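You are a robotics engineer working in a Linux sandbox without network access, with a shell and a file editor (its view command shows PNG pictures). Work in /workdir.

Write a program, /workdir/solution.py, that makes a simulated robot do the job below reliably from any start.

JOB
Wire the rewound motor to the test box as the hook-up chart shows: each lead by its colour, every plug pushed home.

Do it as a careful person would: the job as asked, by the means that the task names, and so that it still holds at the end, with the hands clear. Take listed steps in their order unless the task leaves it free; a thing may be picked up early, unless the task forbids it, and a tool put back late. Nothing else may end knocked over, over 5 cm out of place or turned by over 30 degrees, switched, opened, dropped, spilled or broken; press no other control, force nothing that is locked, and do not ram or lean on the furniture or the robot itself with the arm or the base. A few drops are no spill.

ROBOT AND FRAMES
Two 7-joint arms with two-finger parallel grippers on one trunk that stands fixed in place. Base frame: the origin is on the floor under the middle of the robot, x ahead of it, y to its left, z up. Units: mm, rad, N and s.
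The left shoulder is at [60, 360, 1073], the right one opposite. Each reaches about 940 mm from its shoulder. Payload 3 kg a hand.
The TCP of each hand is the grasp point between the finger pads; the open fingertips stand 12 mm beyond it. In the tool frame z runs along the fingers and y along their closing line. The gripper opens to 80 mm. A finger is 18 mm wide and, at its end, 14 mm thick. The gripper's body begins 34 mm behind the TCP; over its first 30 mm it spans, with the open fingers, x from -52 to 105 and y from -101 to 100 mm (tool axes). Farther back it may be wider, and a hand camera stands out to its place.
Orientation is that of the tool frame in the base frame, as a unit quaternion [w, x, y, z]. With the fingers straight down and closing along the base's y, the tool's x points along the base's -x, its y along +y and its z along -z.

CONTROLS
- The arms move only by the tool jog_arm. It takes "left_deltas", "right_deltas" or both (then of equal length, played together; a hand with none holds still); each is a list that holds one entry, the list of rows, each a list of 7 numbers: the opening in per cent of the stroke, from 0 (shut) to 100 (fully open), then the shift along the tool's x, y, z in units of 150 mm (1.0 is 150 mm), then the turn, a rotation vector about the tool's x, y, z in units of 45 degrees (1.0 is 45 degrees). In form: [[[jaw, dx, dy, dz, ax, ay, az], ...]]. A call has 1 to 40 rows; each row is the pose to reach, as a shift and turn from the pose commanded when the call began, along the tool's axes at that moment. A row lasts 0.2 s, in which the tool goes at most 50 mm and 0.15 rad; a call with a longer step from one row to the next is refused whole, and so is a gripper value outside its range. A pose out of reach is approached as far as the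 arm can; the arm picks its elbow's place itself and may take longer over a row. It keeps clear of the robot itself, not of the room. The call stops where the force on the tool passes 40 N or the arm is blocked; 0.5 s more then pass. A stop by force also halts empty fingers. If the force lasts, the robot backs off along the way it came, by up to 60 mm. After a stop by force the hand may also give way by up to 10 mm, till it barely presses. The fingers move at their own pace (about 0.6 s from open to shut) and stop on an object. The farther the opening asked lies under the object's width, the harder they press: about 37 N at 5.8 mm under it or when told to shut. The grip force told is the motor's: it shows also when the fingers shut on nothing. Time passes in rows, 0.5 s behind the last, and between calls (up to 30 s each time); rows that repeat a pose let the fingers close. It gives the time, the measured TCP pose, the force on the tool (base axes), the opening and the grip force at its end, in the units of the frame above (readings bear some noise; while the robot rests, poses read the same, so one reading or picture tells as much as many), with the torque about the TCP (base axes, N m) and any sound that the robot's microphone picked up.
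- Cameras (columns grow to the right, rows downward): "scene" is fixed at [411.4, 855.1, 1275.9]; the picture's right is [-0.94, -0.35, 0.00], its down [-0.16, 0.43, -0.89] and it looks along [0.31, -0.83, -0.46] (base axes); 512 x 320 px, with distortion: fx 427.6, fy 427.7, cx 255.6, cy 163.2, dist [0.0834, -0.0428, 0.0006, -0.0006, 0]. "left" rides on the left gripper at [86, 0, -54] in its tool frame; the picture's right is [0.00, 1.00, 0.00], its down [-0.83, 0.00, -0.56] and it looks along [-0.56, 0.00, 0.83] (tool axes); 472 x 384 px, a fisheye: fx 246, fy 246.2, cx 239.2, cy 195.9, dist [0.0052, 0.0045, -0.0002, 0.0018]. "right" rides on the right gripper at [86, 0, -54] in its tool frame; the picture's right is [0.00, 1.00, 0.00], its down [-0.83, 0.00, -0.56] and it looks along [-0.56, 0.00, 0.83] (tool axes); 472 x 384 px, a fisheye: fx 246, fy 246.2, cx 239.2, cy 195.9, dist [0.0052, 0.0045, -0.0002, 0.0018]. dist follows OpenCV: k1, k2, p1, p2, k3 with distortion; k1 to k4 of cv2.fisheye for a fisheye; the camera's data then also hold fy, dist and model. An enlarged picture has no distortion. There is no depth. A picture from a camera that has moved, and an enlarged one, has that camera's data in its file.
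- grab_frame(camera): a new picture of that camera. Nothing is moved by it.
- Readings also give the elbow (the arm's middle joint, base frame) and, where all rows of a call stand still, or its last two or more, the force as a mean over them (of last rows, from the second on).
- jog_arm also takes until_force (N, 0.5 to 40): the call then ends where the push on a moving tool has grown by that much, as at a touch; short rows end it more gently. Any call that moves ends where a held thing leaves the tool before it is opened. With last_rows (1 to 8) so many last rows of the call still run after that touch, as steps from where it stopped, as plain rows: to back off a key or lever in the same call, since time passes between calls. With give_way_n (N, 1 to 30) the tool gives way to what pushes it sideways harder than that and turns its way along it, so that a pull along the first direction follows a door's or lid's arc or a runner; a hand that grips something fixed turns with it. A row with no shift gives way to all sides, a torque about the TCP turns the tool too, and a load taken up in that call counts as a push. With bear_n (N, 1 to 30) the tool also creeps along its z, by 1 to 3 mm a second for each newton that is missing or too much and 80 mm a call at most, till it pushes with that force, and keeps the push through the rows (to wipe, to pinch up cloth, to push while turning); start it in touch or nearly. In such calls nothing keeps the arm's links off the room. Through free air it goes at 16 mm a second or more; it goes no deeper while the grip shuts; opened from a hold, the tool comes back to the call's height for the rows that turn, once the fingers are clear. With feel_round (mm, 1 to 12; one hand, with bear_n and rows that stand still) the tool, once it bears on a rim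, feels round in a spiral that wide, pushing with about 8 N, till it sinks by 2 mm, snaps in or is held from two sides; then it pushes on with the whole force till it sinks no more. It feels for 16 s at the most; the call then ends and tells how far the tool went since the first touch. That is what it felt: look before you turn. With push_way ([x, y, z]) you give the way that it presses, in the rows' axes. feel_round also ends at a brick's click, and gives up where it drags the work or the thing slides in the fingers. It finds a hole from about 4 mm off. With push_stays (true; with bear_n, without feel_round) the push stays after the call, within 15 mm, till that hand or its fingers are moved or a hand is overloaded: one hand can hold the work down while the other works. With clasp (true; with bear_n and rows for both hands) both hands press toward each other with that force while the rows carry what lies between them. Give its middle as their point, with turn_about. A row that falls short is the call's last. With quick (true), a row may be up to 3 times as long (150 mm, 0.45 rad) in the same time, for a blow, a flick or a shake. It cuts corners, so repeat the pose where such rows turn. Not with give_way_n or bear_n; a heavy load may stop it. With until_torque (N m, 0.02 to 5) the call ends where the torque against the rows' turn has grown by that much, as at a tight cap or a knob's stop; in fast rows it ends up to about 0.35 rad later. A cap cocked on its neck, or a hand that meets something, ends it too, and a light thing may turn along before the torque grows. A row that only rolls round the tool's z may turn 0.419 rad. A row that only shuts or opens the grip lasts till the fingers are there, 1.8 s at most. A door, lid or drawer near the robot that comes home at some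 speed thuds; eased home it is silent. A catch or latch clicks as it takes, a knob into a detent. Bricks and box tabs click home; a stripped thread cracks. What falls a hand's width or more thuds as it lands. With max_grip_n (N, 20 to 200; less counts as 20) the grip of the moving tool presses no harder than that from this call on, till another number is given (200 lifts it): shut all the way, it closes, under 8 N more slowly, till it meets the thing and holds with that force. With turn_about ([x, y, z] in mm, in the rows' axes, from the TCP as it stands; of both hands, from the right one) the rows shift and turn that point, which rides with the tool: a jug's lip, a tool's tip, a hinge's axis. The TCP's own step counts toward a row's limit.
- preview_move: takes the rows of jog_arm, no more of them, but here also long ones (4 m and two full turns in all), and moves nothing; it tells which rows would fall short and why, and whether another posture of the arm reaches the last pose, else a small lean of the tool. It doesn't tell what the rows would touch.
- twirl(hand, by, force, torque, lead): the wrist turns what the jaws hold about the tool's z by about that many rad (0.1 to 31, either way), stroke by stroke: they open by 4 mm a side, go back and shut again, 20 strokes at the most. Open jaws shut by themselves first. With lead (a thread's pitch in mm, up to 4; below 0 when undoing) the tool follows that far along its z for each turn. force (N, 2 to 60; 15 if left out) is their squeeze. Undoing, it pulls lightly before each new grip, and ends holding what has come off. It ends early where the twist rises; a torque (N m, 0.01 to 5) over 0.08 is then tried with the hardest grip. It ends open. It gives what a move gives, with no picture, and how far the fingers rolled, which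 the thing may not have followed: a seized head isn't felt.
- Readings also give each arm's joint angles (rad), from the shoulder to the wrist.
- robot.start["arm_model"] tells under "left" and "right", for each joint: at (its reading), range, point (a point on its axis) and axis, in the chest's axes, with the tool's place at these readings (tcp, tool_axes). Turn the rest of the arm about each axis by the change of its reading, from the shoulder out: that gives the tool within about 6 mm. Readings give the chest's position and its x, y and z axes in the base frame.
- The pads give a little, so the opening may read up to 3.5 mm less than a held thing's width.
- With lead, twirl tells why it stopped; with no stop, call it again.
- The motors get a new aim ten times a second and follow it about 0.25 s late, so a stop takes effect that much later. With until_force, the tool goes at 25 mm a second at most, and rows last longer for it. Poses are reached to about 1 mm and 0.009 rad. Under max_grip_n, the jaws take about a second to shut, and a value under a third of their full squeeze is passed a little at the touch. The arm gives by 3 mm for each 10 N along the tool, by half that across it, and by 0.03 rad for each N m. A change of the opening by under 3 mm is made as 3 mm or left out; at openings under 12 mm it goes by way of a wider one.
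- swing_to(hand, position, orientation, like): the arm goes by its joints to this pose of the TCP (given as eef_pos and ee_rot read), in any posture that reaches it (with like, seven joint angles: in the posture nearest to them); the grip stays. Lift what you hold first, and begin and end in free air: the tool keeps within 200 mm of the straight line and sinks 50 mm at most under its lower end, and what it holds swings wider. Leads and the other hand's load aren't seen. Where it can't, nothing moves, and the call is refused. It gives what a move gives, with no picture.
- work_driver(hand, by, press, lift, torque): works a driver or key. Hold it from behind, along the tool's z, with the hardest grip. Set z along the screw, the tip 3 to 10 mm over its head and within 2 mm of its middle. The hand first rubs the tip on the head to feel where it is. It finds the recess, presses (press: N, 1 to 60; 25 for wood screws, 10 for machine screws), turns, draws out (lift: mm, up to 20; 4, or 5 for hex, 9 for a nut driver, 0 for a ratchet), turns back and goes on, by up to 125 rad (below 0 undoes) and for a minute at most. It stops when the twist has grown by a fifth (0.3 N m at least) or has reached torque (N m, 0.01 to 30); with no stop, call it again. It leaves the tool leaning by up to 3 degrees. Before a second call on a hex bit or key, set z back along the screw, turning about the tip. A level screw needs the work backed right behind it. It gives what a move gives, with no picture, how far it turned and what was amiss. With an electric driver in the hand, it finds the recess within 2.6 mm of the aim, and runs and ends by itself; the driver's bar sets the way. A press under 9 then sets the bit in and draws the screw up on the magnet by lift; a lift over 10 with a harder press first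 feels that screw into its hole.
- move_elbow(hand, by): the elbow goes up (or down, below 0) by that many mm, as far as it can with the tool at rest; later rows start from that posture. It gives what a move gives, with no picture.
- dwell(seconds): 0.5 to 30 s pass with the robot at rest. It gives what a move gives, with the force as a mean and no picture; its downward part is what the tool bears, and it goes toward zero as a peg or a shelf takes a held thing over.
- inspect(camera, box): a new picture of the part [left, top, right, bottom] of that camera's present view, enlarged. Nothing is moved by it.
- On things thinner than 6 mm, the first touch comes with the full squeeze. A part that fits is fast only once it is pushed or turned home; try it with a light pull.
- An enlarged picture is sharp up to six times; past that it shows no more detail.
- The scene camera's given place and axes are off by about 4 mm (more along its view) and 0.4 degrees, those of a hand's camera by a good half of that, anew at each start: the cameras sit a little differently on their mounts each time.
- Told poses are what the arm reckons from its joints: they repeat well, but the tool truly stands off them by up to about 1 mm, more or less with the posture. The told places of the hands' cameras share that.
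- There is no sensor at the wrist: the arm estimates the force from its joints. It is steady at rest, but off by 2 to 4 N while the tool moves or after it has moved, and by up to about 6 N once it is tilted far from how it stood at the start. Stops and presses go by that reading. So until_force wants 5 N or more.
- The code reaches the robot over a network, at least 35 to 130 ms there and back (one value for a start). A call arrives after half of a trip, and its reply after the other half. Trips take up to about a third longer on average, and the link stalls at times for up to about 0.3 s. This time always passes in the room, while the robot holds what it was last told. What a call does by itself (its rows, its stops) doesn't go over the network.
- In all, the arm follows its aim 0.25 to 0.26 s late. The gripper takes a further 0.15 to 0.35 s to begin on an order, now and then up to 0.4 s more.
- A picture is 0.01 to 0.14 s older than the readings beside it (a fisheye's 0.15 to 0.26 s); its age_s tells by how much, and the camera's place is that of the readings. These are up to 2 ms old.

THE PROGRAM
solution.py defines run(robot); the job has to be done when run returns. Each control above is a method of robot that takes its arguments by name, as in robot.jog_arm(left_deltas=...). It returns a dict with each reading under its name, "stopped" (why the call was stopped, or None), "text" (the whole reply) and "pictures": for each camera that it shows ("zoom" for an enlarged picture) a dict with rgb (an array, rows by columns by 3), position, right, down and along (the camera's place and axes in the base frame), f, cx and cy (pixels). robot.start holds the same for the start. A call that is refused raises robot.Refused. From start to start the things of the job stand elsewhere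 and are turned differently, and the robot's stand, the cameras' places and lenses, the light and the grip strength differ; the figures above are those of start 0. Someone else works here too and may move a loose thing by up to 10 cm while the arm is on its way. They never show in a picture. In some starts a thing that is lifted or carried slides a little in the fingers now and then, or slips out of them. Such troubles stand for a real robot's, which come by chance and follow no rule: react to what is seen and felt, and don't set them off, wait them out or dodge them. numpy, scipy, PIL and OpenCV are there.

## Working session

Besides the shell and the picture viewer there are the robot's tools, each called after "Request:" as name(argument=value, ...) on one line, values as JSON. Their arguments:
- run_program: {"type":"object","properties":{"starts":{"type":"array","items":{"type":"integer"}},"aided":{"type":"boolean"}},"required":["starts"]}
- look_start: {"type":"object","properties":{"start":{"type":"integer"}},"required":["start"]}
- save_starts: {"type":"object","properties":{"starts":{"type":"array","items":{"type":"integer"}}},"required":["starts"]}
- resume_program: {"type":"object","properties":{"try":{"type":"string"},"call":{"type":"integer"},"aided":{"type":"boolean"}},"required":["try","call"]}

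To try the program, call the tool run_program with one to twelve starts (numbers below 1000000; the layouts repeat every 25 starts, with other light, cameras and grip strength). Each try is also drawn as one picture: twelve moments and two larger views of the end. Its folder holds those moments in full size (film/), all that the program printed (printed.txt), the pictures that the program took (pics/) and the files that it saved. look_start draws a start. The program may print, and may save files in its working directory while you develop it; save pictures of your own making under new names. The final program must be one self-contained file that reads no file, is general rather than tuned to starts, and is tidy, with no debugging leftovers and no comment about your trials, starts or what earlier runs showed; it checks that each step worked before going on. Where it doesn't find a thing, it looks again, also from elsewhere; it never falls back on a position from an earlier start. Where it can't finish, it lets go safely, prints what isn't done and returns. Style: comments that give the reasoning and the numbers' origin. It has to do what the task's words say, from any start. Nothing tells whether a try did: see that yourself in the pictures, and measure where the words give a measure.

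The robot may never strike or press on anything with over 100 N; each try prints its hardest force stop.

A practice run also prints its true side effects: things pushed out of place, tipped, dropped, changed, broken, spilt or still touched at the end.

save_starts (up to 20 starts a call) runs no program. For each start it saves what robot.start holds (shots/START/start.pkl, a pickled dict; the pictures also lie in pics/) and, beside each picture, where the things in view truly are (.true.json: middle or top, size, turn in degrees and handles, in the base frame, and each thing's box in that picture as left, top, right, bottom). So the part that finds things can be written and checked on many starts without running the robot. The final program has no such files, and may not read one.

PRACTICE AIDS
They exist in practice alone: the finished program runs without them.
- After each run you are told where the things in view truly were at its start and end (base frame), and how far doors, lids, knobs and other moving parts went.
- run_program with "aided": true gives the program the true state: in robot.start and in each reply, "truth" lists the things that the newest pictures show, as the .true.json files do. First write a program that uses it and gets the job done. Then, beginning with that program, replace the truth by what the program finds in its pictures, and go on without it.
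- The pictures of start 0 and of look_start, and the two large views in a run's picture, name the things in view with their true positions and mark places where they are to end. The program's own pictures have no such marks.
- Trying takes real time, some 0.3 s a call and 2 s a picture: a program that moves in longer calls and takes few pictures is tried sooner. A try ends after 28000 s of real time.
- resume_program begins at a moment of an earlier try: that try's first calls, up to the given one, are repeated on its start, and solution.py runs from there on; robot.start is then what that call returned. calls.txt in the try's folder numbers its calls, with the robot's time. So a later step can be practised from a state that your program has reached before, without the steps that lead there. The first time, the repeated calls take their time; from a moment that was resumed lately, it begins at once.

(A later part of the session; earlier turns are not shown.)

Request:
run_program(starts=[25,30,31,32,34,35,36])

```text
start 25: the program ran to its end; ended at 1151 s after 683 calls; force stops 0; side effects: none; picture: runs/032_start25/film.png
truly, at the start (base frame, mm): red test lead middle [614.0, 246.0, 722.0]; red plug middle [560.0, 155.0, 726.0], turned -13.0 degrees; red plug middle [602.0, 141.0, 726.0], turned 148.0 degrees; blue test lead middle [604.0, -403.0, 723.0]; blue plug middle [575.0, -302.0, 726.0], turned 173.0 degrees; blue plug middle [619.0, -299.0, 726.0], turned 116.0 degrees; yellow test lead middle [691.0, 325.0, 722.0]; yellow plug middle [654.0, 226.0, 726.0], turned -4.0 degrees; yellow plug middle [698.0, 219.0, 726.0], turned 164.0 degrees; black test lead middle [679.0, -415.0, 723.0]; black plug middle [665.0, -311.0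, 726.0], turned 165.0 degrees; black plug middle [709.0, -314.0, 726.0], turned 5.0 degrees; green test lead middle [799.0, 270.0, 722.0]; green plug middle [794.0, 165.0, 726.0], turned 15.0 degrees; green plug middle [838.0, 172.0, 726.0], turned -176.0 degrees; white test lead middle [757.0, -357.0, 723.0]
truly, at the end (base frame, mm): red test lead middle [737.0, 54.0, 788.0]; red plug middle [762.0, 10.0, 772.0], turned 162.0 degrees; red plug middle [647.0, 50.0, 772.0], turned -59.0 degrees; blue test lead middle [726.0, -56.0, 826.0]; blue plug middle [762.0, -150.0, 772.0], turned 19.0 degrees; blue plug middle [647.0, 10.0, 772.0], turned -94.0 degrees; yellow test lead middle [753.0, -27.0, 807.0]; yellow plug middle [647.0, -30.0, 772.0], turned 171.0 degrees; yellow plug middle [762.0, -70.0, 772.0], turned 161.0 degrees; black test lead middle [749.0, -72.0, 806.0]; black plug middle [762.0, -30.0, 772.0], turned 18.0 degrees; black plug middle [647.0, -70.0, 772.0], turned 175.0 degrees; green test lead middle [725.0, -35.0, 831.0]; green plug middle [762.0, 50.0, 772.0], turned 164.0 degrees; green plug middle [647.0, -110.0, 772.0], turned -99.0 degrees; white test lead middle [736.0, -154.0, 789.0]
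 0.58
   stopped right [ 638.8 -154.7  799.7] stopped in row 13 (right hand): the force on the tool changed by as much as was asked; the commanded pose now lies on the row's line, as far along as the tool got [-0.6  3.  -0.4]
   picture 121 right t 1028.7
   held [ 0.41  0.11  0.01  0.05 -0.15  0.  ] q 3.19 tip [-42.67   0.64   9.09]
   hole touch [-1.09  0.01 -2.43] tip moved [ 0.04 -0.01 -0.41] tilt [ 0.  0. -1.] reach 41.1
   poke 0 0 [-0.41 -0.38 -4.12] [-1.9  0.4  2.3]
   steepen 0
   press 14 0 [ -0.27  -0.18 -11.33] [-0.1  1.6 12.3] 11.2
   press 18 0 [ -0.27  -0.25 -13.33] [-1.7  3.  14.1] 11.2
    heard: snap
   press 20 1 [ -0.5   -0.22 -15.47] [-3.3  1.  18.2] 11.2
   DATA right 0 sized [ -1.59  -0.22 -17.9 ] touch [ -0.5   -0.22 -15.47]
===== red 0 True
   picture 122 left t 1066.0
   picture 123 left t 1067.4
search red [699.5  154.97 724.6 ] [<red [699.8 153.4 724.6] yaw 135 dip -0 s 0.89>]
   pick left <red [699.8 153.4 724.6] yaw 135 dip -0 s 0.89> <grip -90 skew 0 open 26>
   picture 124 left t 1078.9
   close <red [697.7 151.4 724.6] yaw 135 dip -0 s 0.93>
   picture 125 left t 1080.2
   close <red [697.5 151.2 724.6] yaw 135 dip -0 s 0.91>
   gripped 11.2 z 0.2 [ 0.02  0.95  0.34  1.59 -0.44  0.67 -3.34]
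   prior [-39.96   0.     7.7 ] [-1. -0.  0.]
   picture 126 left t 1097.6
   picture 127 left t 1099.3
   picture 128 left t 1101.2
   held [ 9.98 -0.75 -2.76  1.21  0.62 -0.  ] q 2.95 tip [-49.92   0.35   9.7 ]
   picture 129 left t 1103.9
   socket [-1.85  0.61 -2.56] clear 0.58
   stopped left [640.   45.9 804.3] stopped in row 13 (left hand): the force on the tool changed by as much as was asked; the commanded pose now lies on the row's line, as far along as the tool got [ 2.4  0.5 -0.8]
   picture 130 left t 1108.2
   held [0.96 0.03 0.53 0.08 0.15 0.  ] q 2.29 tip [-50.86   0.2    9.1 ]
   hole touch [-1.02  0.04 -2.44] tip moved [ 0.58 -0.13 -0.95] tilt [ 0. -0. -1.] reach 45.7
   poke 0 0 [-0.87 -0.44 -4.19] [ 0.6 -4.9  4.4]
   steepen 0
   press 14 0 [ -1.05  -0.7  -10.93] [ 1.  -3.9 13. ] 11.2
   press 18 0 [ -1.34  -0.45 -11.96] [ 1.6 -4.3 18.1] 11.2
    heard: snap
   press 20 1 [ -1.09  -0.55 -15.39] [-0.9 -2.8 11.8] 11.2
   DATA left 0 sized [ -2.11  -0.52 -17.83] touch [ -1.09  -0.55 -15.39]
   picture 131 right t 1144.5
   picture 132 right t 1146.2
check [0.26 0.23 0.25 0.3  0.17 0.25 0.22 0.16 0.69 0.19 0.39 0.22] [0, 0]
All twelve plugs have snapped home.
DONE 12 [[1, 1, 1, 1, 1, 1], [1, 1, 1, 1, 1, 1]] 1147.3 1151.1

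start 30: the program ran to its end; ended at 1097 s after 664 calls; force stops 0; side effects: none; picture: runs/032_start30/film.png
truly, at the start (base frame, mm): red test lead middle [608.0, 188.0, 722.0]; red plug middle [563.0, 93.0, 726.0], turned -7.0 degrees; red plug middle [606.0, 83.0, 726.0], turned 155.0 degrees; blue test lead middle [563.0, -463.0, 723.0]; blue plug middle [575.0, -359.0, 726.0], turned 150.0 degrees; blue plug middle [617.0, -373.0, 726.0], turned 93.0 degrees; yellow test lead middle [727.0, 227.0, 722.0]; yellow plug middle [678.0, 133.0, 726.0], turned -11.0 degrees; yellow plug middle [720.0, 122.0, 726.0], turned 160.0 degrees; black test lead middle [710.0, -428.0, 723.0]; black plug middle [669.0, -331.0, 726.0], turned -179.0 degrees; black plug middle [712.0, -323.0, 726.0], turned 20.0 degrees; green test lead middle [801.0, 191.0, 722.0]; green plug middle [825.0, 87.0, 726.0], turned 36.0 degrees; green plug middle [864.0, 107.0, 726.0], turned -164.0 degrees; white test lead middle [799.0, -447.0, 723.0]
truly, at the end (base frame, mm): red test lead middle [735.0, 18.0, 825.0]; red plug middle [762.0, -40.0, 772.0], turned 171.0 degrees; red plug middle [646.0, 0.0, 773.0], turned -61.0 degrees; blue test lead middle [720.0, -114.0, 836.0]; blue plug middle [762.0, -200.0, 772.0], turned 21.0 degrees; blue plug middle [647.0, -40.0, 772.0], turned -80.0 degrees; yellow test lead middle [713.0, -84.0, 845.0]; yellow plug middle [762.0, -120.0, 772.0], turned 173.0 degrees; yellow plug middle [647.0, -80.0, 773.0], turned 0.0 degrees; black test lead middle [740.0, -137.0, 813.0]; black plug middle [762.0, -80.0, 772.0], turned 19.0 degrees; black plug middle [647.0, -120.0, 772.0], turned 153.0 degrees; green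 test lead middle [724.0, -90.0, 838.0]; green plug middle [762.0, 0.0, 772.0], turned 157.0 degrees; green plug middle [647.0, -160.0, 772.0], turned -99.0 degrees; white test lead middle [736.0, -203.0, 789.0]
n row 13 (right hand): the force on the tool changed by as much as was asked; the commanded pose now lies on the row's line, as far along as the tool got [1.3 1.4 1.1]
   picture 119 right t 974.0
   held [-0.43  0.39  0.17  0.01  0.07  0.  ] q 3.73 tip [-39.23   0.85   6.15]
   hole touch [-0.74  0.01 -1.7 ] tip moved [ 0.17 -0.43  0.44] tilt [ 0. -0. -1.] reach 40.1
   poke 0 0 [-0.23 -0.01 -3.86] [ 0.4 -0.5  3.3]
   steepen 0
   press 14 0 [ -0.36  -0.26 -10.52] [ 2.2 -0.7 13.5] 11.2
   press 18 0 [ -0.58  -0.27 -11.18] [ 1.3 -1.3 18.2] 11.2
   press 20 1 [ -0.58  -0.27 -11.68] [ 1.5 -1.7 18.6] 11.2
    heard: snap
   press 22 2 [ -0.67  -0.39 -15.  ] [ 0.6 -2.1 14.9] 11.2
   DATA right 0 sized [ -1.4   -0.39 -16.7 ] touch [ -0.67  -0.39 -15.  ]
===== red 0 True
   picture 120 left t 1015.0
   picture 121 left t 1016.6
search red [693.49 109.72 724.7 ] [<red [698.5 102.3 724.7] yaw 136 dip -0 s 0.91>]
   pick left <red [698.5 102.3 724.7] yaw 136 dip -0 s 0.91> <grip -90 skew 0 open 26>
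   picture 122 left t 1028.0
   close <red [697.5 101.3 724.7] yaw 135 dip -0 s 0.94>
   picture 123 left t 1029.2
   close <red [698.3 102.  724.7] yaw 135 dip -0 s 0.92>
   gripped 11.2 z 0.1 [ 0.15  0.98  0.28  1.51 -0.37  0.7  -3.33]
   prior [-38.25   0.     7.67] [-1. -0.  0.]
   picture 124 left t 1046.2
   picture 125 left t 1047.8
   picture 126 left t 1049.6
   held [ 1.09 -0.44  6.02  1.44  0.17  0.  ] q 3.48 tip [-39.34   0.41   0.76]
   picture 127 left t 1052.3
   socket [4.86 0.06 5.04] clear 0.77
   stopped left [639.5  -3.6 800.6] stopped in row 15 (left hand): the force on the tool changed by as much as was asked; the commanded pose now lies on the row's line, as far along as the tool got [ 0.5  1.9 -1.6]
   picture 128 left t 1056.8
   held [-5.77  0.01  2.28  0.16 -0.09 -0.01] q 2.61 tip [-33.52   0.48  -1.49]
   hole touch [ 1.22 -0.    3.32] tip moved [2.37 0.06 5.77] tilt [ 0.  0. -1.] reach 41.9
   poke 0 0 [ 0.21  0.44 -4.9 ] [ 2.1 -1.   4.9]
   steepen 0
   press 14 0 [  0.11   0.34 -11.  ] [ 4.5 -2.8 12.2] 11.2
   press 18 0 [  0.22   0.34 -11.8 ] [ 2.8 -2.  16.7] 11.2
    heard: snap
   press 20 1 [ -0.08   0.39 -14.9 ] [ 2.1 -2.4 15.4] 11.2
   DATA left 0 sized [  1.14   0.39 -11.58] touch [ -0.08   0.39 -14.9 ]
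   picture 129 right t 1091.8
   picture 130 right t 1093.2
check [0.33 0.27 0.29 0.34 0.27 0.27 0.26 0.15 0.21 0.23 0.42 0.35] [0, 0]
All twelve plugs have snapped home.
DONE 12 [[1, 1, 1, 1, 1, 1], [1, 1, 1, 1, 1, 1]] 1094.3 1096.5

start 31: the program ran to its end; ended at 2016 s after 1196 calls; force stops 4, the hardest at 75 N; side effects: none; picture: runs/032_start31/film.png
truly, at the start (base frame, mm): red test lead middle [610.0, 346.0, 723.0]; red plug middle [557.0, 252.0, 726.0], turned 164.0 degrees; red plug middle [600.0, 245.0, 726.0], turned 160.0 degrees; blue test lead middle [555.0, -312.0, 723.0]; blue plug middle [584.0, -211.0, 726.0], turned 138.0 degrees; blue plug middle [623.0, -232.0, 726.0], turned 90.0 degrees; yellow test lead middle [672.0, 328.0, 724.0]; yellow plug middle [682.0, 222.0, 726.0], turned 16.0 degrees; yellow plug middle [725.0, 237.0, 726.0], turned 18.0 degrees; black test lead middle [685.0, -331.0, 724.0]; black plug middle [679.0, -217.0, 726.0], turned -2.0 degrees; black plug middle [725.0, -243.0, 726.0], turned -21.0 degrees; green test lead middle [782.0, 302.0, 722.0]; green plug middle [796.0, 198.0, 726.0], turned 26.0 degrees; green plug middle [838.0, 213.0, 726.0], turned -166.0 degrees; white test lead middle [753.0, -288.0, 723.0]
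truly, at the end (base frame, mm): red test lead middle [736.0, 104.0, 789.0]; red plug middle [762.0, 60.0, 772.0], turned 164.0 degrees; red plug middle [647.0, 100.0, 772.0], turned -54.0 degrees; blue test lead middle [725.0, -26.0, 825.0]; blue plug middle [762.0, -100.0, 772.0], turned 9.0 degrees; blue plug middle [647.0, 60.0, 772.0], turned -81.0 degrees; yellow test lead middle [740.0, 38.0, 815.0]; yellow plug middle [762.0, -20.0, 772.0], turned 171.0 degrees; yellow plug middle [647.0, 20.0, 772.0], turned 60.0 degrees; black test lead middle [734.0, -22.0, 788.0]; black plug middle [762.0, 20.0, 772.0], turned 48.0 degrees; black plug middle [647.0, -20.0, 773.0], turned 169.0 degrees; green test lead middle [724.0, 14.0, 833.0]; green plug middle [762.0, 100.0, 772.0], turned 161.0 degrees; green plug middle [647.0, -60.0, 772.0], turned -99.0 degrees; white test lead middle [708.0, -115.0, 789.0]
3  0.06 -0.31  0.01] q 3.45 tip [-38.44   0.47   2.38]
   hole touch [-0.83 -0.01 -2.11] tip moved [ 0.27  0.29 -0.09] tilt [ 0.    0.01 -1.  ] reach 38.0
   poke 0 0 [-0.06 -0.31 -4.22] [ 0.6 -0.4  2.7]
   steepen 0
   press 14 0 [ -0.27  -0.32 -10.2 ] [ 2.7 -0.5  9.3] 11.3
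   press 18 0 [ -0.29  -0.07 -11.98] [ 1.6  0.8 19.6] 11.3
   press 20 1 [ -0.39  -0.37 -13.88] [-0.   0.3 15.8] 11.3
    heard: snap
   press 22 2 [ -0.59  -0.38 -16.28] [-3.2  0.7 16.9] 11.3
   DATA right 0 sized [ -1.42  -0.38 -18.39] touch [ -0.59  -0.38 -16.28]
===== red 0 True
   picture 222 left t 1934.2
   picture 223 left t 1935.7
search red [694.68 211.07 724.6 ] [<red [701.  202.7 724.6] yaw 135 dip -0 s 0.94>]
   pick left <red [701.  202.7 724.6] yaw 135 dip -0 s 0.94> <grip -90 skew 0 open 26>
   picture 224 left t 1946.1
   close <red [700.5 202.2 724.6] yaw 135 dip -0 s 0.94>
   picture 225 left t 1947.3
   close <red [700.8 202.6 724.6] yaw 135 dip -0 s 0.90>
   stopped left [706.1 196.9 733. ] stopped in row 4 (left hand): the force on the tool changed by as much as was asked; the commanded pose now lies on the row's line, as far along as the tool got [-0.1  0.2 -1.1]
   gripped 11.2 z 0.9 [-0.31  1.03  0.63  1.63 -0.82  0.76 -3.22]
   prior [-38.75  -0.     8.23] [-1. -0. -0.]
   picture 226 left t 1964.5
   picture 227 left t 1966.1
   picture 228 left t 1967.9
   held [ 6.79  0.85 -4.04  1.28  0.05  0.  ] q 4.12 tip [-45.55  -0.92  11.42]
   picture 229 left t 1970.5
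   socket [-2.92 -2.1  -1.  ] clear 0.71
   stopped left [638.3  95.2 800.7] stopped in row 14 (left hand): the force on the tool changed by as much as was asked; the commanded pose now lies on the row's line, as far along as the tool got [-4.5  2.8 -0.3]
   picture 230 left t 1974.8
   held [-1.5  -0.19  1.27  0.03 -0.16  0.  ] q 3.0 tip [-44.01  -0.6   10.18]
   hole touch [-0.28 -0.01 -0.61] tip moved [1.29 0.31 1.5 ] tilt [ 0.  0. -1.] reach 42.1
   poke 0 0 [-0.6   0.22 -4.37] [-2.1  1.2  1.8]
   steepen 0
   press 14 0 [ -0.97   0.22 -11.07] [-1.1  2.2 10.9] 11.2
   press 18 0 [ -1.19   0.37 -14.14] [-1.8  1.7 15.1] 11.2
    heard: snap
   press 20 1 [ -1.49   0.47 -15.94] [-0.8  0.5 17.5] 11.2
   DATA left 0 sized [ -1.77   0.45 -16.54] touch [ -1.49   0.47 -15.94]
   picture 231 right t 2009.7
   picture 232 right t 2011.1
check [0.31 0.26 0.31 0.26 0.32 0.27 0.38 0.13 0.22 0.15 0.43 0.2 ] [0, 0]
All twelve plugs have snapped home.
DONE 12 [[1, 1, 1, 1, 1, 1], [1, 1, 1, 1, 1, 1]] 2012.1 2016.1

start 32: the program ran to its end; ended at 1452 s after 875 calls; force stops 0; side effects: none; picture: runs/032_start32/film.png
truly, at the start (base frame, mm): red test lead middle [536.0, 359.0, 722.0]; red plug middle [571.0, 260.0, 726.0], turned -149.0 degrees; red plug middle [608.0, 282.0, 726.0], turned -150.0 degrees; blue test lead middle [574.0, -314.0, 723.0]; blue plug middle [545.0, -213.0, 726.0], turned 173.0 degrees; blue plug middle [589.0, -210.0, 726.0], turned 116.0 degrees; yellow test lead middle [742.0, 278.0, 722.0]; yellow plug middle [676.0, 197.0, 726.0], turned -23.0 degrees; yellow plug middle [715.0, 177.0, 726.0], turned 145.0 degrees; black test lead middle [675.0, -349.0, 723.0]; black plug middle [650.0, -246.0, 726.0],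 turned 172.0 degrees; black plug middle [694.0, -245.0, 726.0], turned 10.0 degrees; green test lead middle [892.0, 244.0, 722.0]; green plug middle [848.0, 148.0, 726.0], turned -7.0 degrees; green plug middle [891.0, 139.0, 726.0], turned 161.0 degrees; white test lead middle [794.0, -360.0, 723.0]
truly, at the end (base frame, mm): red test lead middle [738.0, 103.0, 789.0]; red plug middle [762.0, 60.0, 772.0], turned 152.0 degrees; red plug middle [647.0, 100.0, 772.0], turned -47.0 degrees; blue test lead middle [731.0, -5.0, 834.0]; blue plug middle [647.0, 60.0, 772.0], turned 45.0 degrees; blue plug middle [762.0, -100.0, 772.0], turned 18.0 degrees; yellow test lead middle [747.0, 35.0, 814.0]; yellow plug middle [647.0, 20.0, 772.0], turned -175.0 degrees; yellow plug middle [762.0, -20.0, 772.0], turned 161.0 degrees; black test lead middle [744.0, -31.0, 817.0]; black plug middle [762.0, 20.0, 772.0], turned 18.0 degrees; black plug middle [647.0, -20.0, 772.0], turned -170.0 degrees; green test lead middle [720.0, 16.0, 836.0]; green plug middle [762.0, 100.0, 772.0], turned 151.0 degrees; green plug middle [647.0, -60.0, 772.0], turned -93.0 degrees; white test lead middle [741.0, -105.0, 799.0]
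ight t 1335.1
   socket [ 3.85 -1.4   2.08] clear 0.71
   stopped right [ 640.1 -105.3  800.6] stopped in row 11 (right hand): the force on the tool changed by as much as was asked; the commanded pose now lies on the row's line, as far along as the tool got [-1.4 -3.4  2.8]
   picture 164 right t 1338.8
   held [ 0.18 -0.47 -0.    0.12 -0.3  -0.  ] q 2.98 tip [-41.7   -0.22   3.02]
   hole touch [-0.62 -0.03 -1.64] tip moved [ 0.05  0.66 -0.18] tilt [ 0.    0.01 -1.  ] reach 42.1
   poke 0 0 [-0.02 -0.01 -4.87] [-0.1  0.3  4.2]
   steepen 0
   press 14 0 [ -0.11   0.28 -11.14] [-0.5 -1.4  8.7] 11.3
    heard: snap
   press 18 0 [ -0.17   0.1  -15.43] [-2.7  1.2 11.4] 11.3
   DATA right 0 sized [ -0.79   0.07 -17.07] touch [ -0.17   0.1  -15.43]
===== red 0 True
   picture 165 left t 1371.5
   picture 166 left t 1373.2
search red [695.72 208.55 724.5 ] [<red [696.1 205.9 724.5] yaw 133 dip -0 s 0.95>]
   pick left <red [696.1 205.9 724.5] yaw 133 dip -0 s 0.95> <grip -90 skew 0 open 26>
   picture 167 left t 1384.5
   close <red [695.3 205.3 724.5] yaw 133 dip -0 s 0.95>
   picture 168 left t 1385.7
   close <red [695.9 205.8 724.5] yaw 133 dip -0 s 0.93>
   gripped 11.3 z 0.6 [-0.34  1.03  0.65  1.65 -0.85  0.76 -3.23]
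   prior [-38.03  -0.     8.03] [-1. -0. -0.]
   picture 169 left t 1402.8
   picture 170 left t 1404.4
   picture 171 left t 1406.2
   held [ 3.74  0.65 -0.04 -1.4   0.06  0.  ] q 3.84 tip [-41.76  -0.69   8.94]
   picture 172 left t 1408.8
   socket [-1.24 -2.01  1.25] clear 0.73
   stopped left [640.5  96.4 801.6] stopped in row 11 (left hand): the force on the tool changed by as much as was asked; the commanded pose now lies on the row's line, as far along as the tool got [-2.  -1.1  7.5]
   picture 173 left t 1412.5
   held [ 0.23  0.08  0.14 -0.01  0.06  0.  ] q 2.73 tip [-41.99  -0.81   8.81]
   hole touch [-0.13 -0.01 -0.32] tip moved [ 0.13 -0.12 -0.23] tilt [-0. -0. -1.] reach 43.1
   poke 0 0 [-1.    0.05 -4.69] [-2.  -1.3  4.9]
   steepen 0
   press 14 0 [ -1.02  -0.21 -11.57] [-0.2 -3.8 12.7] 11.3
   press 18 0 [ -1.26  -0.23 -14.42] [-2.  -1.9 12.4] 11.3
    heard: snap
   press 20 1 [ -1.23  -0.29 -15.99] [-1.1 -2.2 19.7] 11.3
   DATA left 0 sized [ -1.36  -0.29 -16.31] touch [ -1.23  -0.29 -15.99]
   picture 174 left t 1445.2
   picture 175 left t 1446.8
check [0.26 0.18 0.18 0.23 0.19 0.21 0.17 0.33 0.25 0.27 0.35 0.22] [0, 0]
All twelve plugs have snapped home.
DONE 12 [[1, 1, 1, 1, 1, 1], [1, 1, 1, 1, 1, 1]] 1450.9 1451.7

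start 34: the program ran to its end; ended at 1568 s after 888 calls; force stops 1, the hardest at 40 N; side effects: none; picture: runs/032_start34/film.png
truly, at the start (base frame, mm): red test lead middle [693.0, 185.0, 722.0]; red plug middle [622.0, 106.0, 726.0], turned 2.0 degrees; red plug middle [661.0, 85.0, 726.0], turned 123.0 degrees; blue test lead middle [666.0, -407.0, 723.0]; blue plug middle [617.0, -314.0, 726.0], turned -175.0 degrees; blue plug middle [659.0, -302.0, 726.0], turned 127.0 degrees; yellow test lead middle [759.0, 246.0, 724.0]; yellow plug middle [732.0, 144.0, 726.0], turned -15.0 degrees; yellow plug middle [775.0, 141.0, 726.0], turned 1.0 degrees; black test lead middle [749.0, -403.0, 723.0]; black plug middle [734.0, -299.0, 726.0], turned 165.0 degrees; black plug middle [778.0, -302.0, 726.0], turned 5.0 degrees; green test lead middle [827.0, 213.0, 722.0]; green plug middle [828.0, 107.0, 726.0], turned 20.0 degrees; green plug middle [871.0, 118.0, 726.0], turned -178.0 degrees; white test lead middle [824.0, -411.0, 723.0]
truly, at the end (base frame, mm): red test lead middle [788.0, 4.0, 789.0]; red plug middle [812.0, -40.0, 772.0], turned 162.0 degrees; red plug middle [697.0, 0.0, 772.0], turned -54.0 degrees; blue test lead middle [757.0, -141.0, 806.0]; blue plug middle [812.0, -200.0, 772.0], turned 12.0 degrees; blue plug middle [697.0, -40.0, 772.0], turned -97.0 degrees; yellow test lead middle [772.0, -143.0, 794.0]; yellow plug middle [812.0, -120.0, 772.0], turned -153.0 degrees; yellow plug middle [697.0, -80.0, 772.0], turned -152.0 degrees; black test lead middle [785.0, -138.0, 810.0]; black plug middle [812.0, -80.0, 772.0], turned 9.0 degrees; black plug middle [697.0, -120.0, 772.0], turned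 -149.0 degrees; green test lead middle [764.0, -62.0, 792.0]; green plug middle [812.0, 0.0, 772.0], turned 169.0 degrees; green plug middle [697.0, -160.0, 772.0], turned -60.0 degrees; white test lead middle [765.0, -184.0, 858.0]
cture 159 right t 1442.2
   socket [1.24 4.21 2.89] clear 0.69
   stopped right [ 689.3 -203.8  801.8] stopped in row 14 (right hand): the force on the tool changed by as much as was asked; the commanded pose now lies on the row's line, as far along as the tool got [ 2.8 -3.4  0.3]
   picture 160 right t 1447.0
   held [ 0.4  -0.05  0.45  0.07  0.16  0.  ] q 3.0 tip [-43.13   3.01   4.33]
   hole touch [-1.1   0.11 -2.65] tip moved [ 0.49 -0.07 -0.39] tilt [ 0. -0. -1.] reach 43.3
   poke 0 0 [ 0.03 -0.05 -4.94] [-1.4  0.7  3.6]
   steepen 0
   press 14 0 [ -0.01  -0.03 -11.91] [-1.5  3.9 11.2] 11.1
    heard: snap
   press 18 0 [ -0.12   0.2  -15.91] [-1.2  1.5 11.6] 11.1
   DATA right 0 sized [ -1.22   0.3  -18.56] touch [ -0.12   0.2  -15.91]
===== red 0 True
   picture 161 left t 1480.2
   picture 162 left t 1481.8
search red [744.11 107.48 724.5 ] [<red [743.6 107.6 724.5] yaw 133 dip -0 s 0.92>]
   pick left <red [743.6 107.6 724.5] yaw 133 dip -0 s 0.92> <grip -90 skew 0 open 26>
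   picture 163 left t 1493.8
   close <red [743.9 107.9 724.5] yaw 132 dip -0 s 0.95>
   picture 164 left t 1495.2
   close <red [744.3 108.2 724.5] yaw 132 dip -0 s 0.93>
   gripped 11.1 z 0.1 [ 0.08  1.13  0.39  1.25 -0.47  0.85 -3.4 ]
   prior [-38.73  -0.     7.77] [-1.  0.  0.]
   picture 165 left t 1512.9
   picture 166 left t 1514.8
   picture 167 left t 1516.9
   held [5.49 1.33 1.57 2.07 0.19 0.  ] q 3.61 tip [-44.21  -1.4    4.9 ]
   picture 168 left t 1519.8
   socket [2.04 0.53 2.98] clear 0.73
   stopped left [686.6  -4.6 802.1] stopped in row 16 (left hand): the force on the tool changed by as much as was asked; the commanded pose now lies on the row's line, as far along as the tool got [ 0.5 -1.  -5.1]
   picture 169 left t 1524.7
   held [ 0.55  0.25 -0.03 -0.07 -0.36  0.  ] q 2.89 tip [-44.76  -1.43   4.95]
   hole touch [-1.63 -0.02 -3.99] tip moved [-0.07 -0.03 -0.55] tilt [-0.    0.01 -1.  ] reach 43.6
   poke 0 0 [-0.29  0.36 -4.6 ] [-1.  -0.8  3.4]
   steepen 0
   press 14 0 [ -0.46   0.04 -11.15] [-0.5 -1.5 10.7] 11.1
   press 18 0 [ -1.09   0.06 -14.13] [-1.3 -1.6 13.9] 11.1
    heard: snap
   press 20 1 [ -1.11   0.12 -16.01] [-1.4 -1.8 18.2] 11.1
   DATA left 0 sized [ -2.74   0.1  -20.  ] touch [ -1.11   0.12 -16.01]
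   picture 170 right t 1561.6
   picture 171 right t 1563.5
check [0.29 0.23 0.27 0.26 0.28 0.28 0.23 0.17 0.24 0.19 0.37 0.25] [0, 0]
All twelve plugs have snapped home.
DONE 12 [[1, 1, 1, 1, 1, 1], [1, 1, 1, 1, 1, 1]] 1564.7 1568.4

start 35: the program ran to its end; ended at 1103 s after 677 calls; force stops 1, the hardest at 40 N; side effects: none; picture: runs/032_start35/film.png
truly, at the start (base frame, mm): red test lead middle [536.0, 134.0, 722.0]; red plug middle [572.0, 35.0, 726.0], turned -149.0 degrees; red plug middle [609.0, 58.0, 726.0], turned -149.0 degrees; blue test lead middle [599.0, -460.0, 723.0]; blue plug middle [562.0, -361.0, 726.0], turned 173.0 degrees; blue plug middle [605.0, -356.0, 726.0], turned 176.0 degrees; yellow test lead middle [744.0, 129.0, 722.0]; yellow plug middle [674.0, 51.0, 726.0], turned -24.0 degrees; yellow plug middle [712.0, 29.0, 726.0], turned 136.0 degrees; black test lead middle [650.0, -487.0, 724.0]; black plug middle [651.0, -382.0, 726.0], turned 170.0 degrees; black plug middle [694.0, -390.0, 726.0], turned 166.0 degrees; green test lead middle [816.0, 220.0, 723.0]; green plug middle [750.0, 137.0, 726.0], turned -159.0 degrees; green plug middle [790.0, 118.0, 726.0], turned 125.0 degrees; white test lead middle [750.0, -496.0, 723.0]
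truly, at the end (base frame, mm): red test lead middle [743.0, -34.0, 807.0]; red plug middle [647.0, -50.0, 772.0], turned 143.0 degrees; red plug middle [762.0, -90.0, 772.0], turned 151.0 degrees; blue test lead middle [726.0, -161.0, 839.0]; blue plug middle [762.0, -250.0, 772.0], turned 12.0 degrees; blue plug middle [647.0, -90.0, 772.0], turned -69.0 degrees; yellow test lead middle [731.0, -120.0, 834.0]; yellow plug middle [762.0, -170.0, 772.0], turned 154.0 degrees; yellow plug middle [647.0, -130.0, 772.0], turned -28.0 degrees; black test lead middle [725.0, -175.0, 837.0]; black plug middle [762.0, -130.0, 773.0], turned 8.0 degrees; black plug middle [647.0, -170.0, 773.0], turned -169.0 degrees; green test lead middle [730.0, -148.0, 840.0]; green plug middle [647.0, -210.0, 772.0], turned 134.0 degrees; green plug middle [762.0, -50.0, 772.0], turned 150.0 degrees; white test lead middle [737.0, -254.0, 788.0]
 in row 13 (right hand): the force on the tool changed by as much as was asked; the commanded pose now lies on the row's line, as far along as the tool got [-2.3  2.1 -0.3]
   picture 123 right t 980.2
   held [ 0.04 -0.49  0.26  0.25 -0.12 -0.  ] q 3.28 tip [-44.16   4.12   5.44]
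   hole touch [-0.84  0.13 -2.08] tip moved [ 0.44  0.54 -0.04] tilt [ 0.  0. -1.] reach 43.6
   poke 0 0 [-0.23  0.11 -4.5 ] [0.8 0.2 4.7]
   steepen 0
   press 14 0 [ -0.39   0.14 -10.65] [ 0.4  0.1 12.4] 11.3
   press 18 0 [ -0.58   0.24 -11.92] [ 2.8  0.3 19.3] 11.3
   press 20 1 [ -1.34   0.31 -13.7 ] [ 0.4  0.7 16. ] 11.3
    heard: snap
   press 22 2 [ -1.34   0.11 -16.5 ] [-2.1 -1.5 15.7] 11.3
   DATA right 0 sized [ -2.18   0.24 -18.58] touch [ -1.34   0.11 -16.5 ]
===== red 0 True
   picture 124 left t 1022.5
   picture 125 left t 1023.9
search red [699.61 116.21 724.4 ] [<red [727.3 100.3 724.4] yaw 128 dip -0 s 0.90>, <red [ 782.1 -107.7  764.4] yaw -46 dip -0 s 0.66>]
   pick left <red [727.3 100.3 724.4] yaw 128 dip -0 s 0.90> <grip -90 skew 0 open 26>
   picture 126 left t 1035.2
   close <red [725.4  98.8 724.4] yaw 128 dip -0 s 0.93>
   picture 127 left t 1036.5
   close <red [725.4  98.8 724.4] yaw 128 dip -0 s 0.93>
   gripped 11.1 z 0.1 [-0.04  1.14  0.56  1.34 -0.7   0.86 -3.33]
   prior [-38.94  -0.     7.6 ] [-1. -0.  0.]
   picture 128 left t 1053.5
   picture 129 left t 1055.1
   picture 130 left t 1056.8
   held [ 1.67 -1.86 -3.19  1.2   0.15  0.  ] q 4.14 tip [-40.6    1.75  10.04]
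   picture 131 left t 1059.3
   socket [-0.93  3.76  2.59] clear 0.7
   stopped left [638.7 -54.2 798. ] stopped in row 16 (left hand): the force on the tool changed by as much as was asked; the commanded pose now lies on the row's line, as far along as the tool got [ 0.2  0.1 -5.5]
   picture 132 left t 1064.0
   held [-0.42 -0.02  0.36  0.12 -0.33  0.  ] q 2.89 tip [-40.16   1.97   9.61]
   hole touch [-1.35  0.12 -2.94] tip moved [0.44 0.21 0.43] tilt [ 0.    0.01 -1.  ] reach 39.6
   poke 0 0 [-0.03 -0.06 -4.78] [0.4 0.3 1.5]
   steepen 0
   press 14 0 [ -0.04  -0.06 -14.24] [-0.1  0.1  7. ] 11.1
    heard: snap
   press 18 0 [ -0.27  -0.25 -16.08] [-1.1  1.1 14.7] 11.1
   DATA left 0 sized [ -1.62  -0.13 -19.02] touch [ -0.27  -0.25 -16.08]
   picture 133 right t 1095.7
   picture 134 right t 1097.0
check [0.34 0.42 0.21 0.7  0.28 0.22 0.26 0.14 0.14 0.18 0.38 0.3 ] [0, 0]
All twelve plugs have snapped home.
DONE 12 [[1, 1, 1, 1, 1, 1], [1, 1, 1, 1, 1, 1]] 1098.1 1102.7

start 36: the program ran to its end; ended at 1159 s after 702 calls; force stops 1, the hardest at 40 N; side effects: none; picture: runs/032_start36/film.png
truly, at the start (base frame, mm): red test lead middle [658.0, 232.0, 723.0]; red plug middle [616.0, 132.0, 726.0], turned -8.0 degrees; red plug middle [658.0, 131.0, 726.0], turned 145.0 degrees; blue test lead middle [608.0, -467.0, 723.0]; blue plug middle [616.0, -362.0, 726.0], turned 152.0 degrees; blue plug middle [658.0, -375.0, 726.0], turned 96.0 degrees; yellow test lead middle [735.0, 208.0, 722.0]; yellow plug middle [709.0, 106.0, 726.0], turned 4.0 degrees; yellow plug middle [753.0, 104.0, 726.0], turned 168.0 degrees; black test lead middle [731.0, -425.0, 723.0]; black plug middle [719.0, -321.0, 726.0], turned 164.0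 degrees; black plug middle [763.0, -325.0, 726.0], turned 3.0 degrees; green test lead middle [752.0, 281.0, 724.0]; green plug middle [741.0, 174.0, 726.0], turned 2.0 degrees; green plug middle [790.0, 183.0, 726.0], turned 10.0 degrees; white test lead middle [875.0, -412.0, 723.0]
truly, at the end (base frame, mm): red test lead middle [789.0, 3.0, 789.0]; red plug middle [812.0, -40.0, 772.0], turned 155.0 degrees; red plug middle [697.0, 0.0, 772.0], turned -50.0 degrees; blue test lead middle [769.0, -113.0, 819.0]; blue plug middle [812.0, -200.0, 772.0], turned 21.0 degrees; blue plug middle [697.0, -40.0, 773.0], turned -89.0 degrees; yellow test lead middle [786.0, -121.0, 791.0]; yellow plug middle [812.0, -120.0, 775.0], turned -84.0 degrees; yellow plug middle [697.0, -80.0, 773.0], turned -170.0 degrees; black test lead middle [789.0, -137.0, 817.0]; black plug middle [812.0, -80.0, 772.0], turned 26.0 degrees; black plug middle [697.0, -120.0, 772.0], turned 167.0 degrees; green test lead middle [769.0, -61.0, 803.0]; green plug middle [812.0, 0.0, 772.0], turned 152.0 degrees; green plug middle [697.0, -160.0, 772.0], turned -79.0 degrees; white test lead middle [790.0, -214.0, 802.0]
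  1.84 -0.35 -0.  ] q 1.7 tip [-35.88  -2.1    7.24]
   picture 125 right t 1041.6
   socket [ 4.57 -5.94  3.23] clear 0.63
   stopped right [ 684.9 -206.7  795.7] stopped in row 14 (right hand): the force on the tool changed by as much as was asked; the commanded pose now lies on the row's line, as far along as the tool got [1.5 0.8 1.7]
   picture 126 right t 1045.9
   held [ 0.24 -0.47  0.05  0.06 -0.22 -0.  ] q 2.72 tip [-36.11  -1.49   7.17]
   hole touch [-1.04 -0.15 -2.4 ] tip moved [ 0.06  0.61 -0.24] tilt [ 0.  0. -1.] reach 36.7
   poke 0 0 [-0.02 -0.04 -4.79] [0.1 0.2 3.8]
   steepen 12
   press 14 0 [ -1.84   0.04 -10.79] [-4.9  3.9 11.9] 10.7
    heard: snap
   press 18 0 [ -1.1    0.07 -13.96] [-3.7  3.9 16.1] 10.7
   DATA right 0 sized [ -2.14  -0.07 -16.36] touch [ -1.1    0.07 -13.96]
===== red 0 True
   picture 127 left t 1078.1
   picture 128 left t 1079.7
search red [742.71 112.06 725.  ] [<red [743.3 110.6 725. ] yaw 134 dip -0 s 0.92>]
   pick left <red [743.3 110.6 725. ] yaw 134 dip -0 s 0.92> <grip -90 skew 0 open 26>
   picture 129 left t 1091.2
   close <red [737.1 104.6 725. ] yaw 134 dip -0 s 0.94>
   picture 130 left t 1092.5
   close <red [737.1 104.6 725. ] yaw 134 dip -0 s 0.92>
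   gripped 11.1 z 0.7 [ 0.09  1.1   0.38  1.3  -0.47  0.82 -3.35]
   prior [-38.73  -0.     8.23] [-1.  0.  0.]
   picture 131 left t 1110.0
   picture 132 left t 1111.8
   picture 133 left t 1113.6
   held [ 5.4  -3.28 -1.36 -1.04 -0.18 -0.  ] q 2.96 tip [-44.12   3.38  10.28]
   picture 134 left t 1116.2
   socket [-3.19 -0.73 -0.73] clear 0.68
   stopped left [691.6  -5.2 801.6] stopped in row 13 (left hand): the force on the tool changed by as much as was asked; the commanded pose now lies on the row's line, as far along as the tool got [-0.5 -1.7 -0.7]
   picture 135 left t 1120.4
   held [ 0.09 -0.5   0.01 -0.02 -0.13  0.  ] q 2.1 tip [-44.21   3.96  10.26]
   hole touch [-0.44  0.01 -1.05] tip moved [ 0.01  0.58 -0.09] tilt [-0.  0. -1.] reach 42.6
   poke 0 0 [-0.61  0.47 -4.48] [-1.8  0.6  1.8]
   steepen 0
   press 14 0 [ -0.72   0.29 -11.7 ] [-1.2 -1.3  8. ] 11.1
    heard: snap
   press 18 0 [ -0.83   0.14 -15.83] [-2.5 -0.1 12.6] 11.1
   DATA left 0 sized [ -1.27   0.15 -16.88] touch [ -0.83   0.14 -15.83]
   picture 136 right t 1152.1
   picture 137 right t 1153.7
check [0.21 0.18 0.22 0.17 0.16 0.19 0.16 0.14 0.23 0.09 0.12 0.35] [0, 0]
All twelve plugs have snapped home.
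DONE 12 [[1, 1, 1, 1, 1, 1], [1, 1, 1, 1, 1, 1]] 1154.8 1159.0
```

```bash
cd /workdir/dev; W=200 ./lg2.sh 032_start31 | cut -c1-200 | head -70; echo; W=200 ./lg2.sh 032_start36 | head -30
```

```text
[6] black 1 False | s [<[680 -220 726] yaw 86 dip 20 s 0.80>, <[727 -245 724] yaw 84 s 0.79>] | pick right <black [680 -220 726] yaw 86 dip 20 s 0.80> <grip 44 skew 0 open 26> | rest <black [692 -197 
    [25] ! With the black lead, the plug did not go home; looking again. (misses 27, clear ['0.63', '0.59', '0.58']) 
[25] black 1 False | s [<[679 -220 724] yaw 92 s 0.81>, <[678 -151 724] yaw 170 s 0.72>] | pick right <black [679 -220 724] yaw 92 s 0.81> <grip 44 skew 0 open 26> | rest <black [692 -197 724] yaw -12
[34] black 0 False | s [<[689 -126 724] yaw -99 s 0.83>] | 
    [36] ! lay again black 
    [36] ! heard: pop rest <black [754 -208 724] yaw -112 s 1.00> way -92 low 14.0 | IN right clear 0.65 misses 0 press 20 err [-0.26 -0.47 -15.64] reach 42.5 | 
[41] black 0 False | s [<[698 -208 724] yaw -110 s 0.86>] | move to <black [622 -160 724] yaw -128 s 1.00> | pick right <black [698 -208 724] yaw -110 s 0.86> <grip -90 skew -45 open 49> | 
[45] black 0 False | s [] | s [] | s [] | s [] | s [] | 
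    [55] ! lay again black 
    [55] ! heard: pop rest <black [648 -178 724] yaw -140 s 1.00> way -120 low 14.0 | IN right clear 0.64 misses 0 press 22 err [0.99 0.03 -16.15] reach 40.7 | 
[60] black 0 False | s [] | s [] | s [] | s [] | s [] | 
    [70] ! lay again black 
    [70] ! heard: pop rest <black [770 -208 724] yaw -108 s 1.00> way -88 low 14.0 | IN right clear 0.65 misses 0 press 24 err [0.83 0.17 -15.9] reach 39.2 | 
[75] black 0 False | s [<[739 -226 724] yaw -108 s 0.83>] | move to <black [692 -197 724] yaw -108 s 1.00> | pick right <black [739 -226 724] yaw -108 s 0.83> <grip -115 skew 0 open 26> | 
[79] yellow 1 False | s [<[684 225 724] yaw -75 s 0.95>, <[725 240 724] yaw -73 s 0.92>] | pick left <yellow [684 225 724] yaw -75 s 0.95> <grip 44 skew 0 open 26> | rest <yellow [692 195 724] yaw 128
[88] yellow 0 False | s [<[668 240 724] yaw 124 s 0.94>] | ready left (<yellow [668 240 724] yaw 124 s 0.94>, <grip -90 skew 15 open 31>) | 
[90] yellow 0 True | s [<[668 240 724] yaw 124 s 0.92>] | pick left <yellow [668 240 724] yaw 124 s 0.92> <grip -90 skew 15 open 31> | 
    [94] ! With the yellow lead, something lies under the fingers beside the yellow plug; looking again. 
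[94] yellow 0 True | s [<[671 241 724] yaw 126 s 0.92>] | pick left <yellow [671 241 724] yaw 126 s 0.92> <grip -90 skew 30 open 38> | IN left clear 0.8 misses 0 press 18 err [-0.34 -0.03 -15.95] reac
[103] black 0 True | s [<[691 -195 724] yaw -116 s 0.85>] | move to <black [692 -197 724] yaw -108 s 1.00> | pick right <black [691 -195 724] yaw -116 s 0.85> <grip 90 skew 0 open 26> | 
[107] black 0 True | s [<[696 -198 724] yaw -110 s 0.87>] | pick right <black [696 -198 724] yaw -110 s 0.87> <grip -90 skew -15 open 31> | IN right clear 0.74 misses 0 press 22 err [-3.52 0.18 -14.88
[116] red 1 False | s [<[575 248 724] yaw -170 s 0.93>, <[591 218 724] yaw -174 s 0.93>] | pick left <red [575 248 724] yaw -170 s 0.93> <grip 44 skew 0 open 21> | rest <red [699 214 724] yaw 132 s 1.
[125] red 0 False | s [<[694 211 724] yaw 132 s 0.93>] | ready left (<red [694 211 724] yaw 132 s 0.93>, <grip -90 skew 0 open 26>) | 
[127] white 1 False | s [<[796 -173 724] yaw -23 s 0.92>, <[698 -39 734] yaw 128 dip 35 s 0.68>] | s [<[719 -148 720] yaw 0 s 0.79>, <[771 -162 720] yaw 160 s 0.75>, <[801 -178 720] yaw 170 s 0.48>, <
    [132] ! stopped right [718.6 -149.9 771.1] the force on the tool passed its limit at 42 N (the readings are from after the stop); the commanded pose is now the measured one [0. -0.3 1.2] 
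    [133] ! stopped right [717.4 -152.1 750.8] the force on the tool passed its limit at 42 N (the readings are from after the stop); the commanded pose is now the measured one [-1.3 0.4 1.7] 
    [133] ! With the white lead, something lies under the fingers beside the white plug; looking again. 
[133] white 1 False | s [<[797 -174 724] yaw -23 s 0.89>, <[694 -38 737] yaw 94 dip 58 s 0.67>] | s [<[723 -149 720] yaw 170 s 0.81>, <[773 -163 720] yaw 160 s 0.73>, <[805 -175 720] yaw 150 s 0.45>, 
    [138] ! stopped right [724.9 -147.4 772.] the force on the tool passed its limit at 75 N (the readings are from after the stop); the commanded pose is now the measured one [0.3 -1. 1.4] 
    [139] ! stopped right [726.2 -146.7 772.1] the force on the tool passed its limit at 50 N (the readings are from after the stop); the commanded pose is now the measured one [-3.3 -1.9 4.2] 
    [139] ! With the white lead, something lies under the fingers beside the white plug; looking again. 
[139] white 1 False | s [<[797 -174 724] yaw -24 s 0.90>, <[695 -36 734] yaw 95 dip 57 s 0.66>] | s [<[771 -163 720] yaw 160 s 0.75>, <[719 -149 720] yaw 0 s 0.70>, <[801 -179 720] yaw 160 s 0.45>, <[
    [144] ! With the white lead, the white plug is not where it was seen; looking again. 
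[144] white 1 False | s [<[795 -175 724] yaw -23 s 0.92>, <[696 -35 728] yaw 117 dip 24 s 0.82>] | s [<[723 -150 720] yaw 170 s 0.90>, <[769 -164 720] yaw 160 s 0.84>, <[693 -148 720] yaw 0 s 0.66>, <
[150] white 1 False | s [<[634 -371 724] yaw 148 s 0.97>, <[708 -332 724] yaw -164 s 0.96>] | pick right <white [634 -371 724] yaw 148 s 0.97> <grip 44 skew 0 open 26> | rest <white [699 -216 724] yaw
[159] white 0 False | s [<[714 -268 724] yaw -55 s 0.96>] | ready right (<white [714 -268 724] yaw -55 s 0.96>, <grip -90 skew 15 open 31>) | 
[161] green 1 False | s [<[798 201 724] yaw -70 s 0.93>, <[839 216 724] yaw -68 s 0.90>] | pick left <green [798 201 724] yaw -70 s 0.93> <grip 44 skew 0 open 26> | rest <green [747 248 724] yaw 116 s
[170] green 0 False | s [<[757 230 724] yaw 109 s 0.87>] | ready left (<green [757 230 724] yaw 109 s 0.87>, <grip -90 skew 15 open 31>) | 
[172] blue 1 False | s [<[586 -215 724] yaw 59 s 0.92>, <[623 -234 724] yaw 61 s 0.91>] | pick right <blue [586 -215 724] yaw 59 s 0.92> <grip 44 skew 0 open 26> | rest <blue [768 -250 724] yaw -108 s
[181] blue 0 False | s [<[781 -223 724] yaw -110 s 0.71>] | s [<[776 -226 734] yaw -78 dip 58 s 0.75>] | move to <blue [639 -258 724] yaw -128 s 1.00> | pick right <blue [776 -226 734] yaw -78 dip 58 
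    [186] ! With the blue lead, the blue plug is not where it was seen; looking again. 
[186] blue 0 False | s [<[781 -225 724] yaw -109 s 0.71>] | s [<[777 -227 734] yaw -78 dip 59 s 0.79>] | move to <blue [639 -258 724] yaw -128 s 1.00> | pick right <blue [777 -227 734] yaw -78 dip 59 
[192] blue 0 False | s [<[637 -266 724] yaw -134 s 0.90>] | ready right (<blue [637 -266 724] yaw -134 s 0.90>, <grip -90 skew 0 open 26>) | 
[194] blue 0 True | s [<[638 -266 724] yaw -134 s 0.87>] | pick right <blue [638 -266 724] yaw -134 s 0.87> <grip -90 skew 0 open 26> | IN right clear 0.72 misses 0 press 20 err [-1.07 -0. -15.98] rea
[203] green 0 True | s [<[757 230 724] yaw 109 s 0.88>] | pick left <green [757 230 724] yaw 109 s 0.88> <grip -90 skew 30 open 38> | IN left clear 0.75 misses 0 press 22 err [-0.81 -0.22 -16.13] reac
[212] white 0 True | s [<[717 -276 724] yaw -30 s 0.95>] | pick right <white [717 -276 724] yaw -30 s 0.95> <grip -90 skew 0 open 26> | IN right clear 0.69 misses 0 press 22 err [-0.59 -0.38 -16.28] r
[221] red 0 True | s [<[701 202 724] yaw 135 s 0.94>] | pick left <red [701 202 724] yaw 135 s 0.94> <grip -90 skew 0 open 26> | IN left clear 0.71 misses 0 press 20 err [-1.49 0.47 -15.94] reach 42.1
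    [232] ! check [0.31 0.26 0.31 0.26 0.32 0.27 0.38 0.13 0.22 0.15 0.43 0.2] [0, 0] All twelve plugs have snapped home. | 
    [232] ! DONE 12 [[1, 1, 1, 1, 1, 1], [1, 1, 1, 1, 1, 1]] 2012.1 2016.1 


[6] black 1 False | s [<[720 -327 725] yaw 85 s 0.89>, <[765 -331 725] yaw 84 s 0.81>] | pick right <black [720 -327 725] yaw 85 s 0.89> <grip 44 skew 0 open 26> | rest <black [741 -301 725] yaw -128 
[15] black 0 False | s [<[749 -303 725] yaw -139 s 0.84>] | ready right (<black [749 -303 725] yaw -139 s 0.84>, <grip -90 skew 0 open 26>) | 
[17] yellow 1 False | s [<[712 113 725] yaw -89 s 0.87>, <[756 112 725] yaw -95 s 0.81>] | move to <yellow [607 305 725] yaw 90 s 1.00> | pick left <yellow [712 113 725] yaw -89 s 0.87> <grip -90 skew
[21] yellow 1 False | s [<[604 307 725] yaw 79 s 0.95>, <[754 112 725] yaw -80 s 0.85>] | pick right <yellow [604 307 725] yaw 79 s 0.95> <grip 44 skew 0 open 26> | 
    [25] ! stopped right [599. 299. 735.6] the force on the tool passed its limit at 40 N (the readings are from after the stop); the commanded pose is now the measured one [-0.2 1. 2.1] rest <yellow 
[30] yellow 0 False | s [<[706 -288 737] yaw -118 s 0.88>] | ready right (<yellow [706 -288 737] yaw -118 s 0.88>, <grip -90 skew -15 open 31>) | 
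[32] yellow 0 True | s [<[708 -286 737] yaw -119 s 0.88>] | pick right <yellow [708 -286 737] yaw -119 s 0.88> <grip -90 skew -15 open 31> | IN right clear 0.72,0.7 misses 9 press 20 err [-0.66 -0.14 
[46] black 0 True | s [<[749 -304 725] yaw -139 s 0.81>] | pick right <black [749 -304 725] yaw -139 s 0.81> <grip -90 skew 0 open 26> | IN right clear 0.65 misses 0 press 22 err [-0.39 -0.26 -16.47] 
[55] red 1 False | s [<[620 138 725] yaw -101 s 0.96>, <[659 139 725] yaw -93 s 0.95>] | pick left <red [620 138 725] yaw -101 s 0.96> <grip 44 skew 0 open 26> | rest <red [749 110 725] yaw 132 s 1.00
[64] red 0 False | s [<[742 112 725] yaw 134 s 0.93>] | ready left (<red [742 112 725] yaw 134 s 0.93>, <grip -90 skew 0 open 26>) | 
[66] white 1 False | s [<[828 -327 725] yaw 107 s 0.93>, <[871 -313 725] yaw 106 s 0.90>] | pick right <white [828 -327 725] yaw 107 s 0.93> <grip 44 skew -30 open 38> | rest <white [749 -320 725] yaw
[75] white 0 False | s [<[749 -312 725] yaw -132 s 0.92>] | ready right (<white [749 -312 725] yaw -132 s 0.92>, <grip -90 skew 0 open 26>) | 
[77] green 1 False | s [<[689 133 725] yaw -79 s 0.95>, <[788 183 725] yaw -48 s 0.93>] | pick left <green [689 133 725] yaw -79 s 0.95> <grip 44 skew 0 open 26> | rest <green [776 140 725] yaw 124 s 
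[86] green 0 False | s [<[769 148 725] yaw 117 s 0.92>] | ready left (<green [769 148 725] yaw 117 s 0.92>, <grip -90 skew 15 open 31>) | 
[88] blue 1 False | s [<[616 -369 725] yaw 74 s 0.93>, <[659 -382 725] yaw 72 s 0.90>] | pick right <blue [616 -369 725] yaw 74 s 0.93> <grip 44 skew 0 open 26> | rest <blue [796 -354 725] yaw -116 s 
[97] blue 0 False | s [<[802 -326 725] yaw -119 s 0.86>] | ready right (<blue [802 -326 725] yaw -119 s 0.86>, <grip -90 skew -15 open 31>) | 
[99] blue 0 True | s [<[803 -326 725] yaw -119 s 0.87>] | pick right <blue [803 -326 725] yaw -119 s 0.87> <grip -90 skew -15 open 31> | IN right clear 0.64 misses 0 press 20 err [-0.46 -0.15 -15.55] 
[108] green 0 True | s [<[769 147 725] yaw 117 s 0.90>] | pick left <green [769 147 725] yaw 117 s 0.90> <grip -90 skew 15 open 31> | IN left clear 0.62 misses 0 press 20 err [-0.62 0.02 -15.7] reach 
[117] white 0 True | s [<[744 -311 736] yaw -132 s 0.91>] | pick right <white [744 -311 736] yaw -132 s 0.91> <grip -90 skew 0 open 26> | IN right clear 0.63 misses 0 press 18 err [-1.1 0.07 -13.96] r
[126] red 0 True | s [<[743 110 725] yaw 134 s 0.92>] | pick left <red [743 110 725] yaw 134 s 0.92> <grip -90 skew 0 open 26> | IN left clear 0.68 misses 0 press 18 err [-0.83 0.14 -15.83] reach 42.6
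    [137] ! check [0.21 0.18 0.22 0.17 0.16 0.19 0.16 0.14 0.23 0.09 0.12 0.35] [0, 0] All twelve plugs have snapped home. | 
    [137] ! DONE 12 [[1, 1, 1, 1, 1, 1], [1, 1, 1, 1, 1, 1]] 1154.8 1159.0 
```

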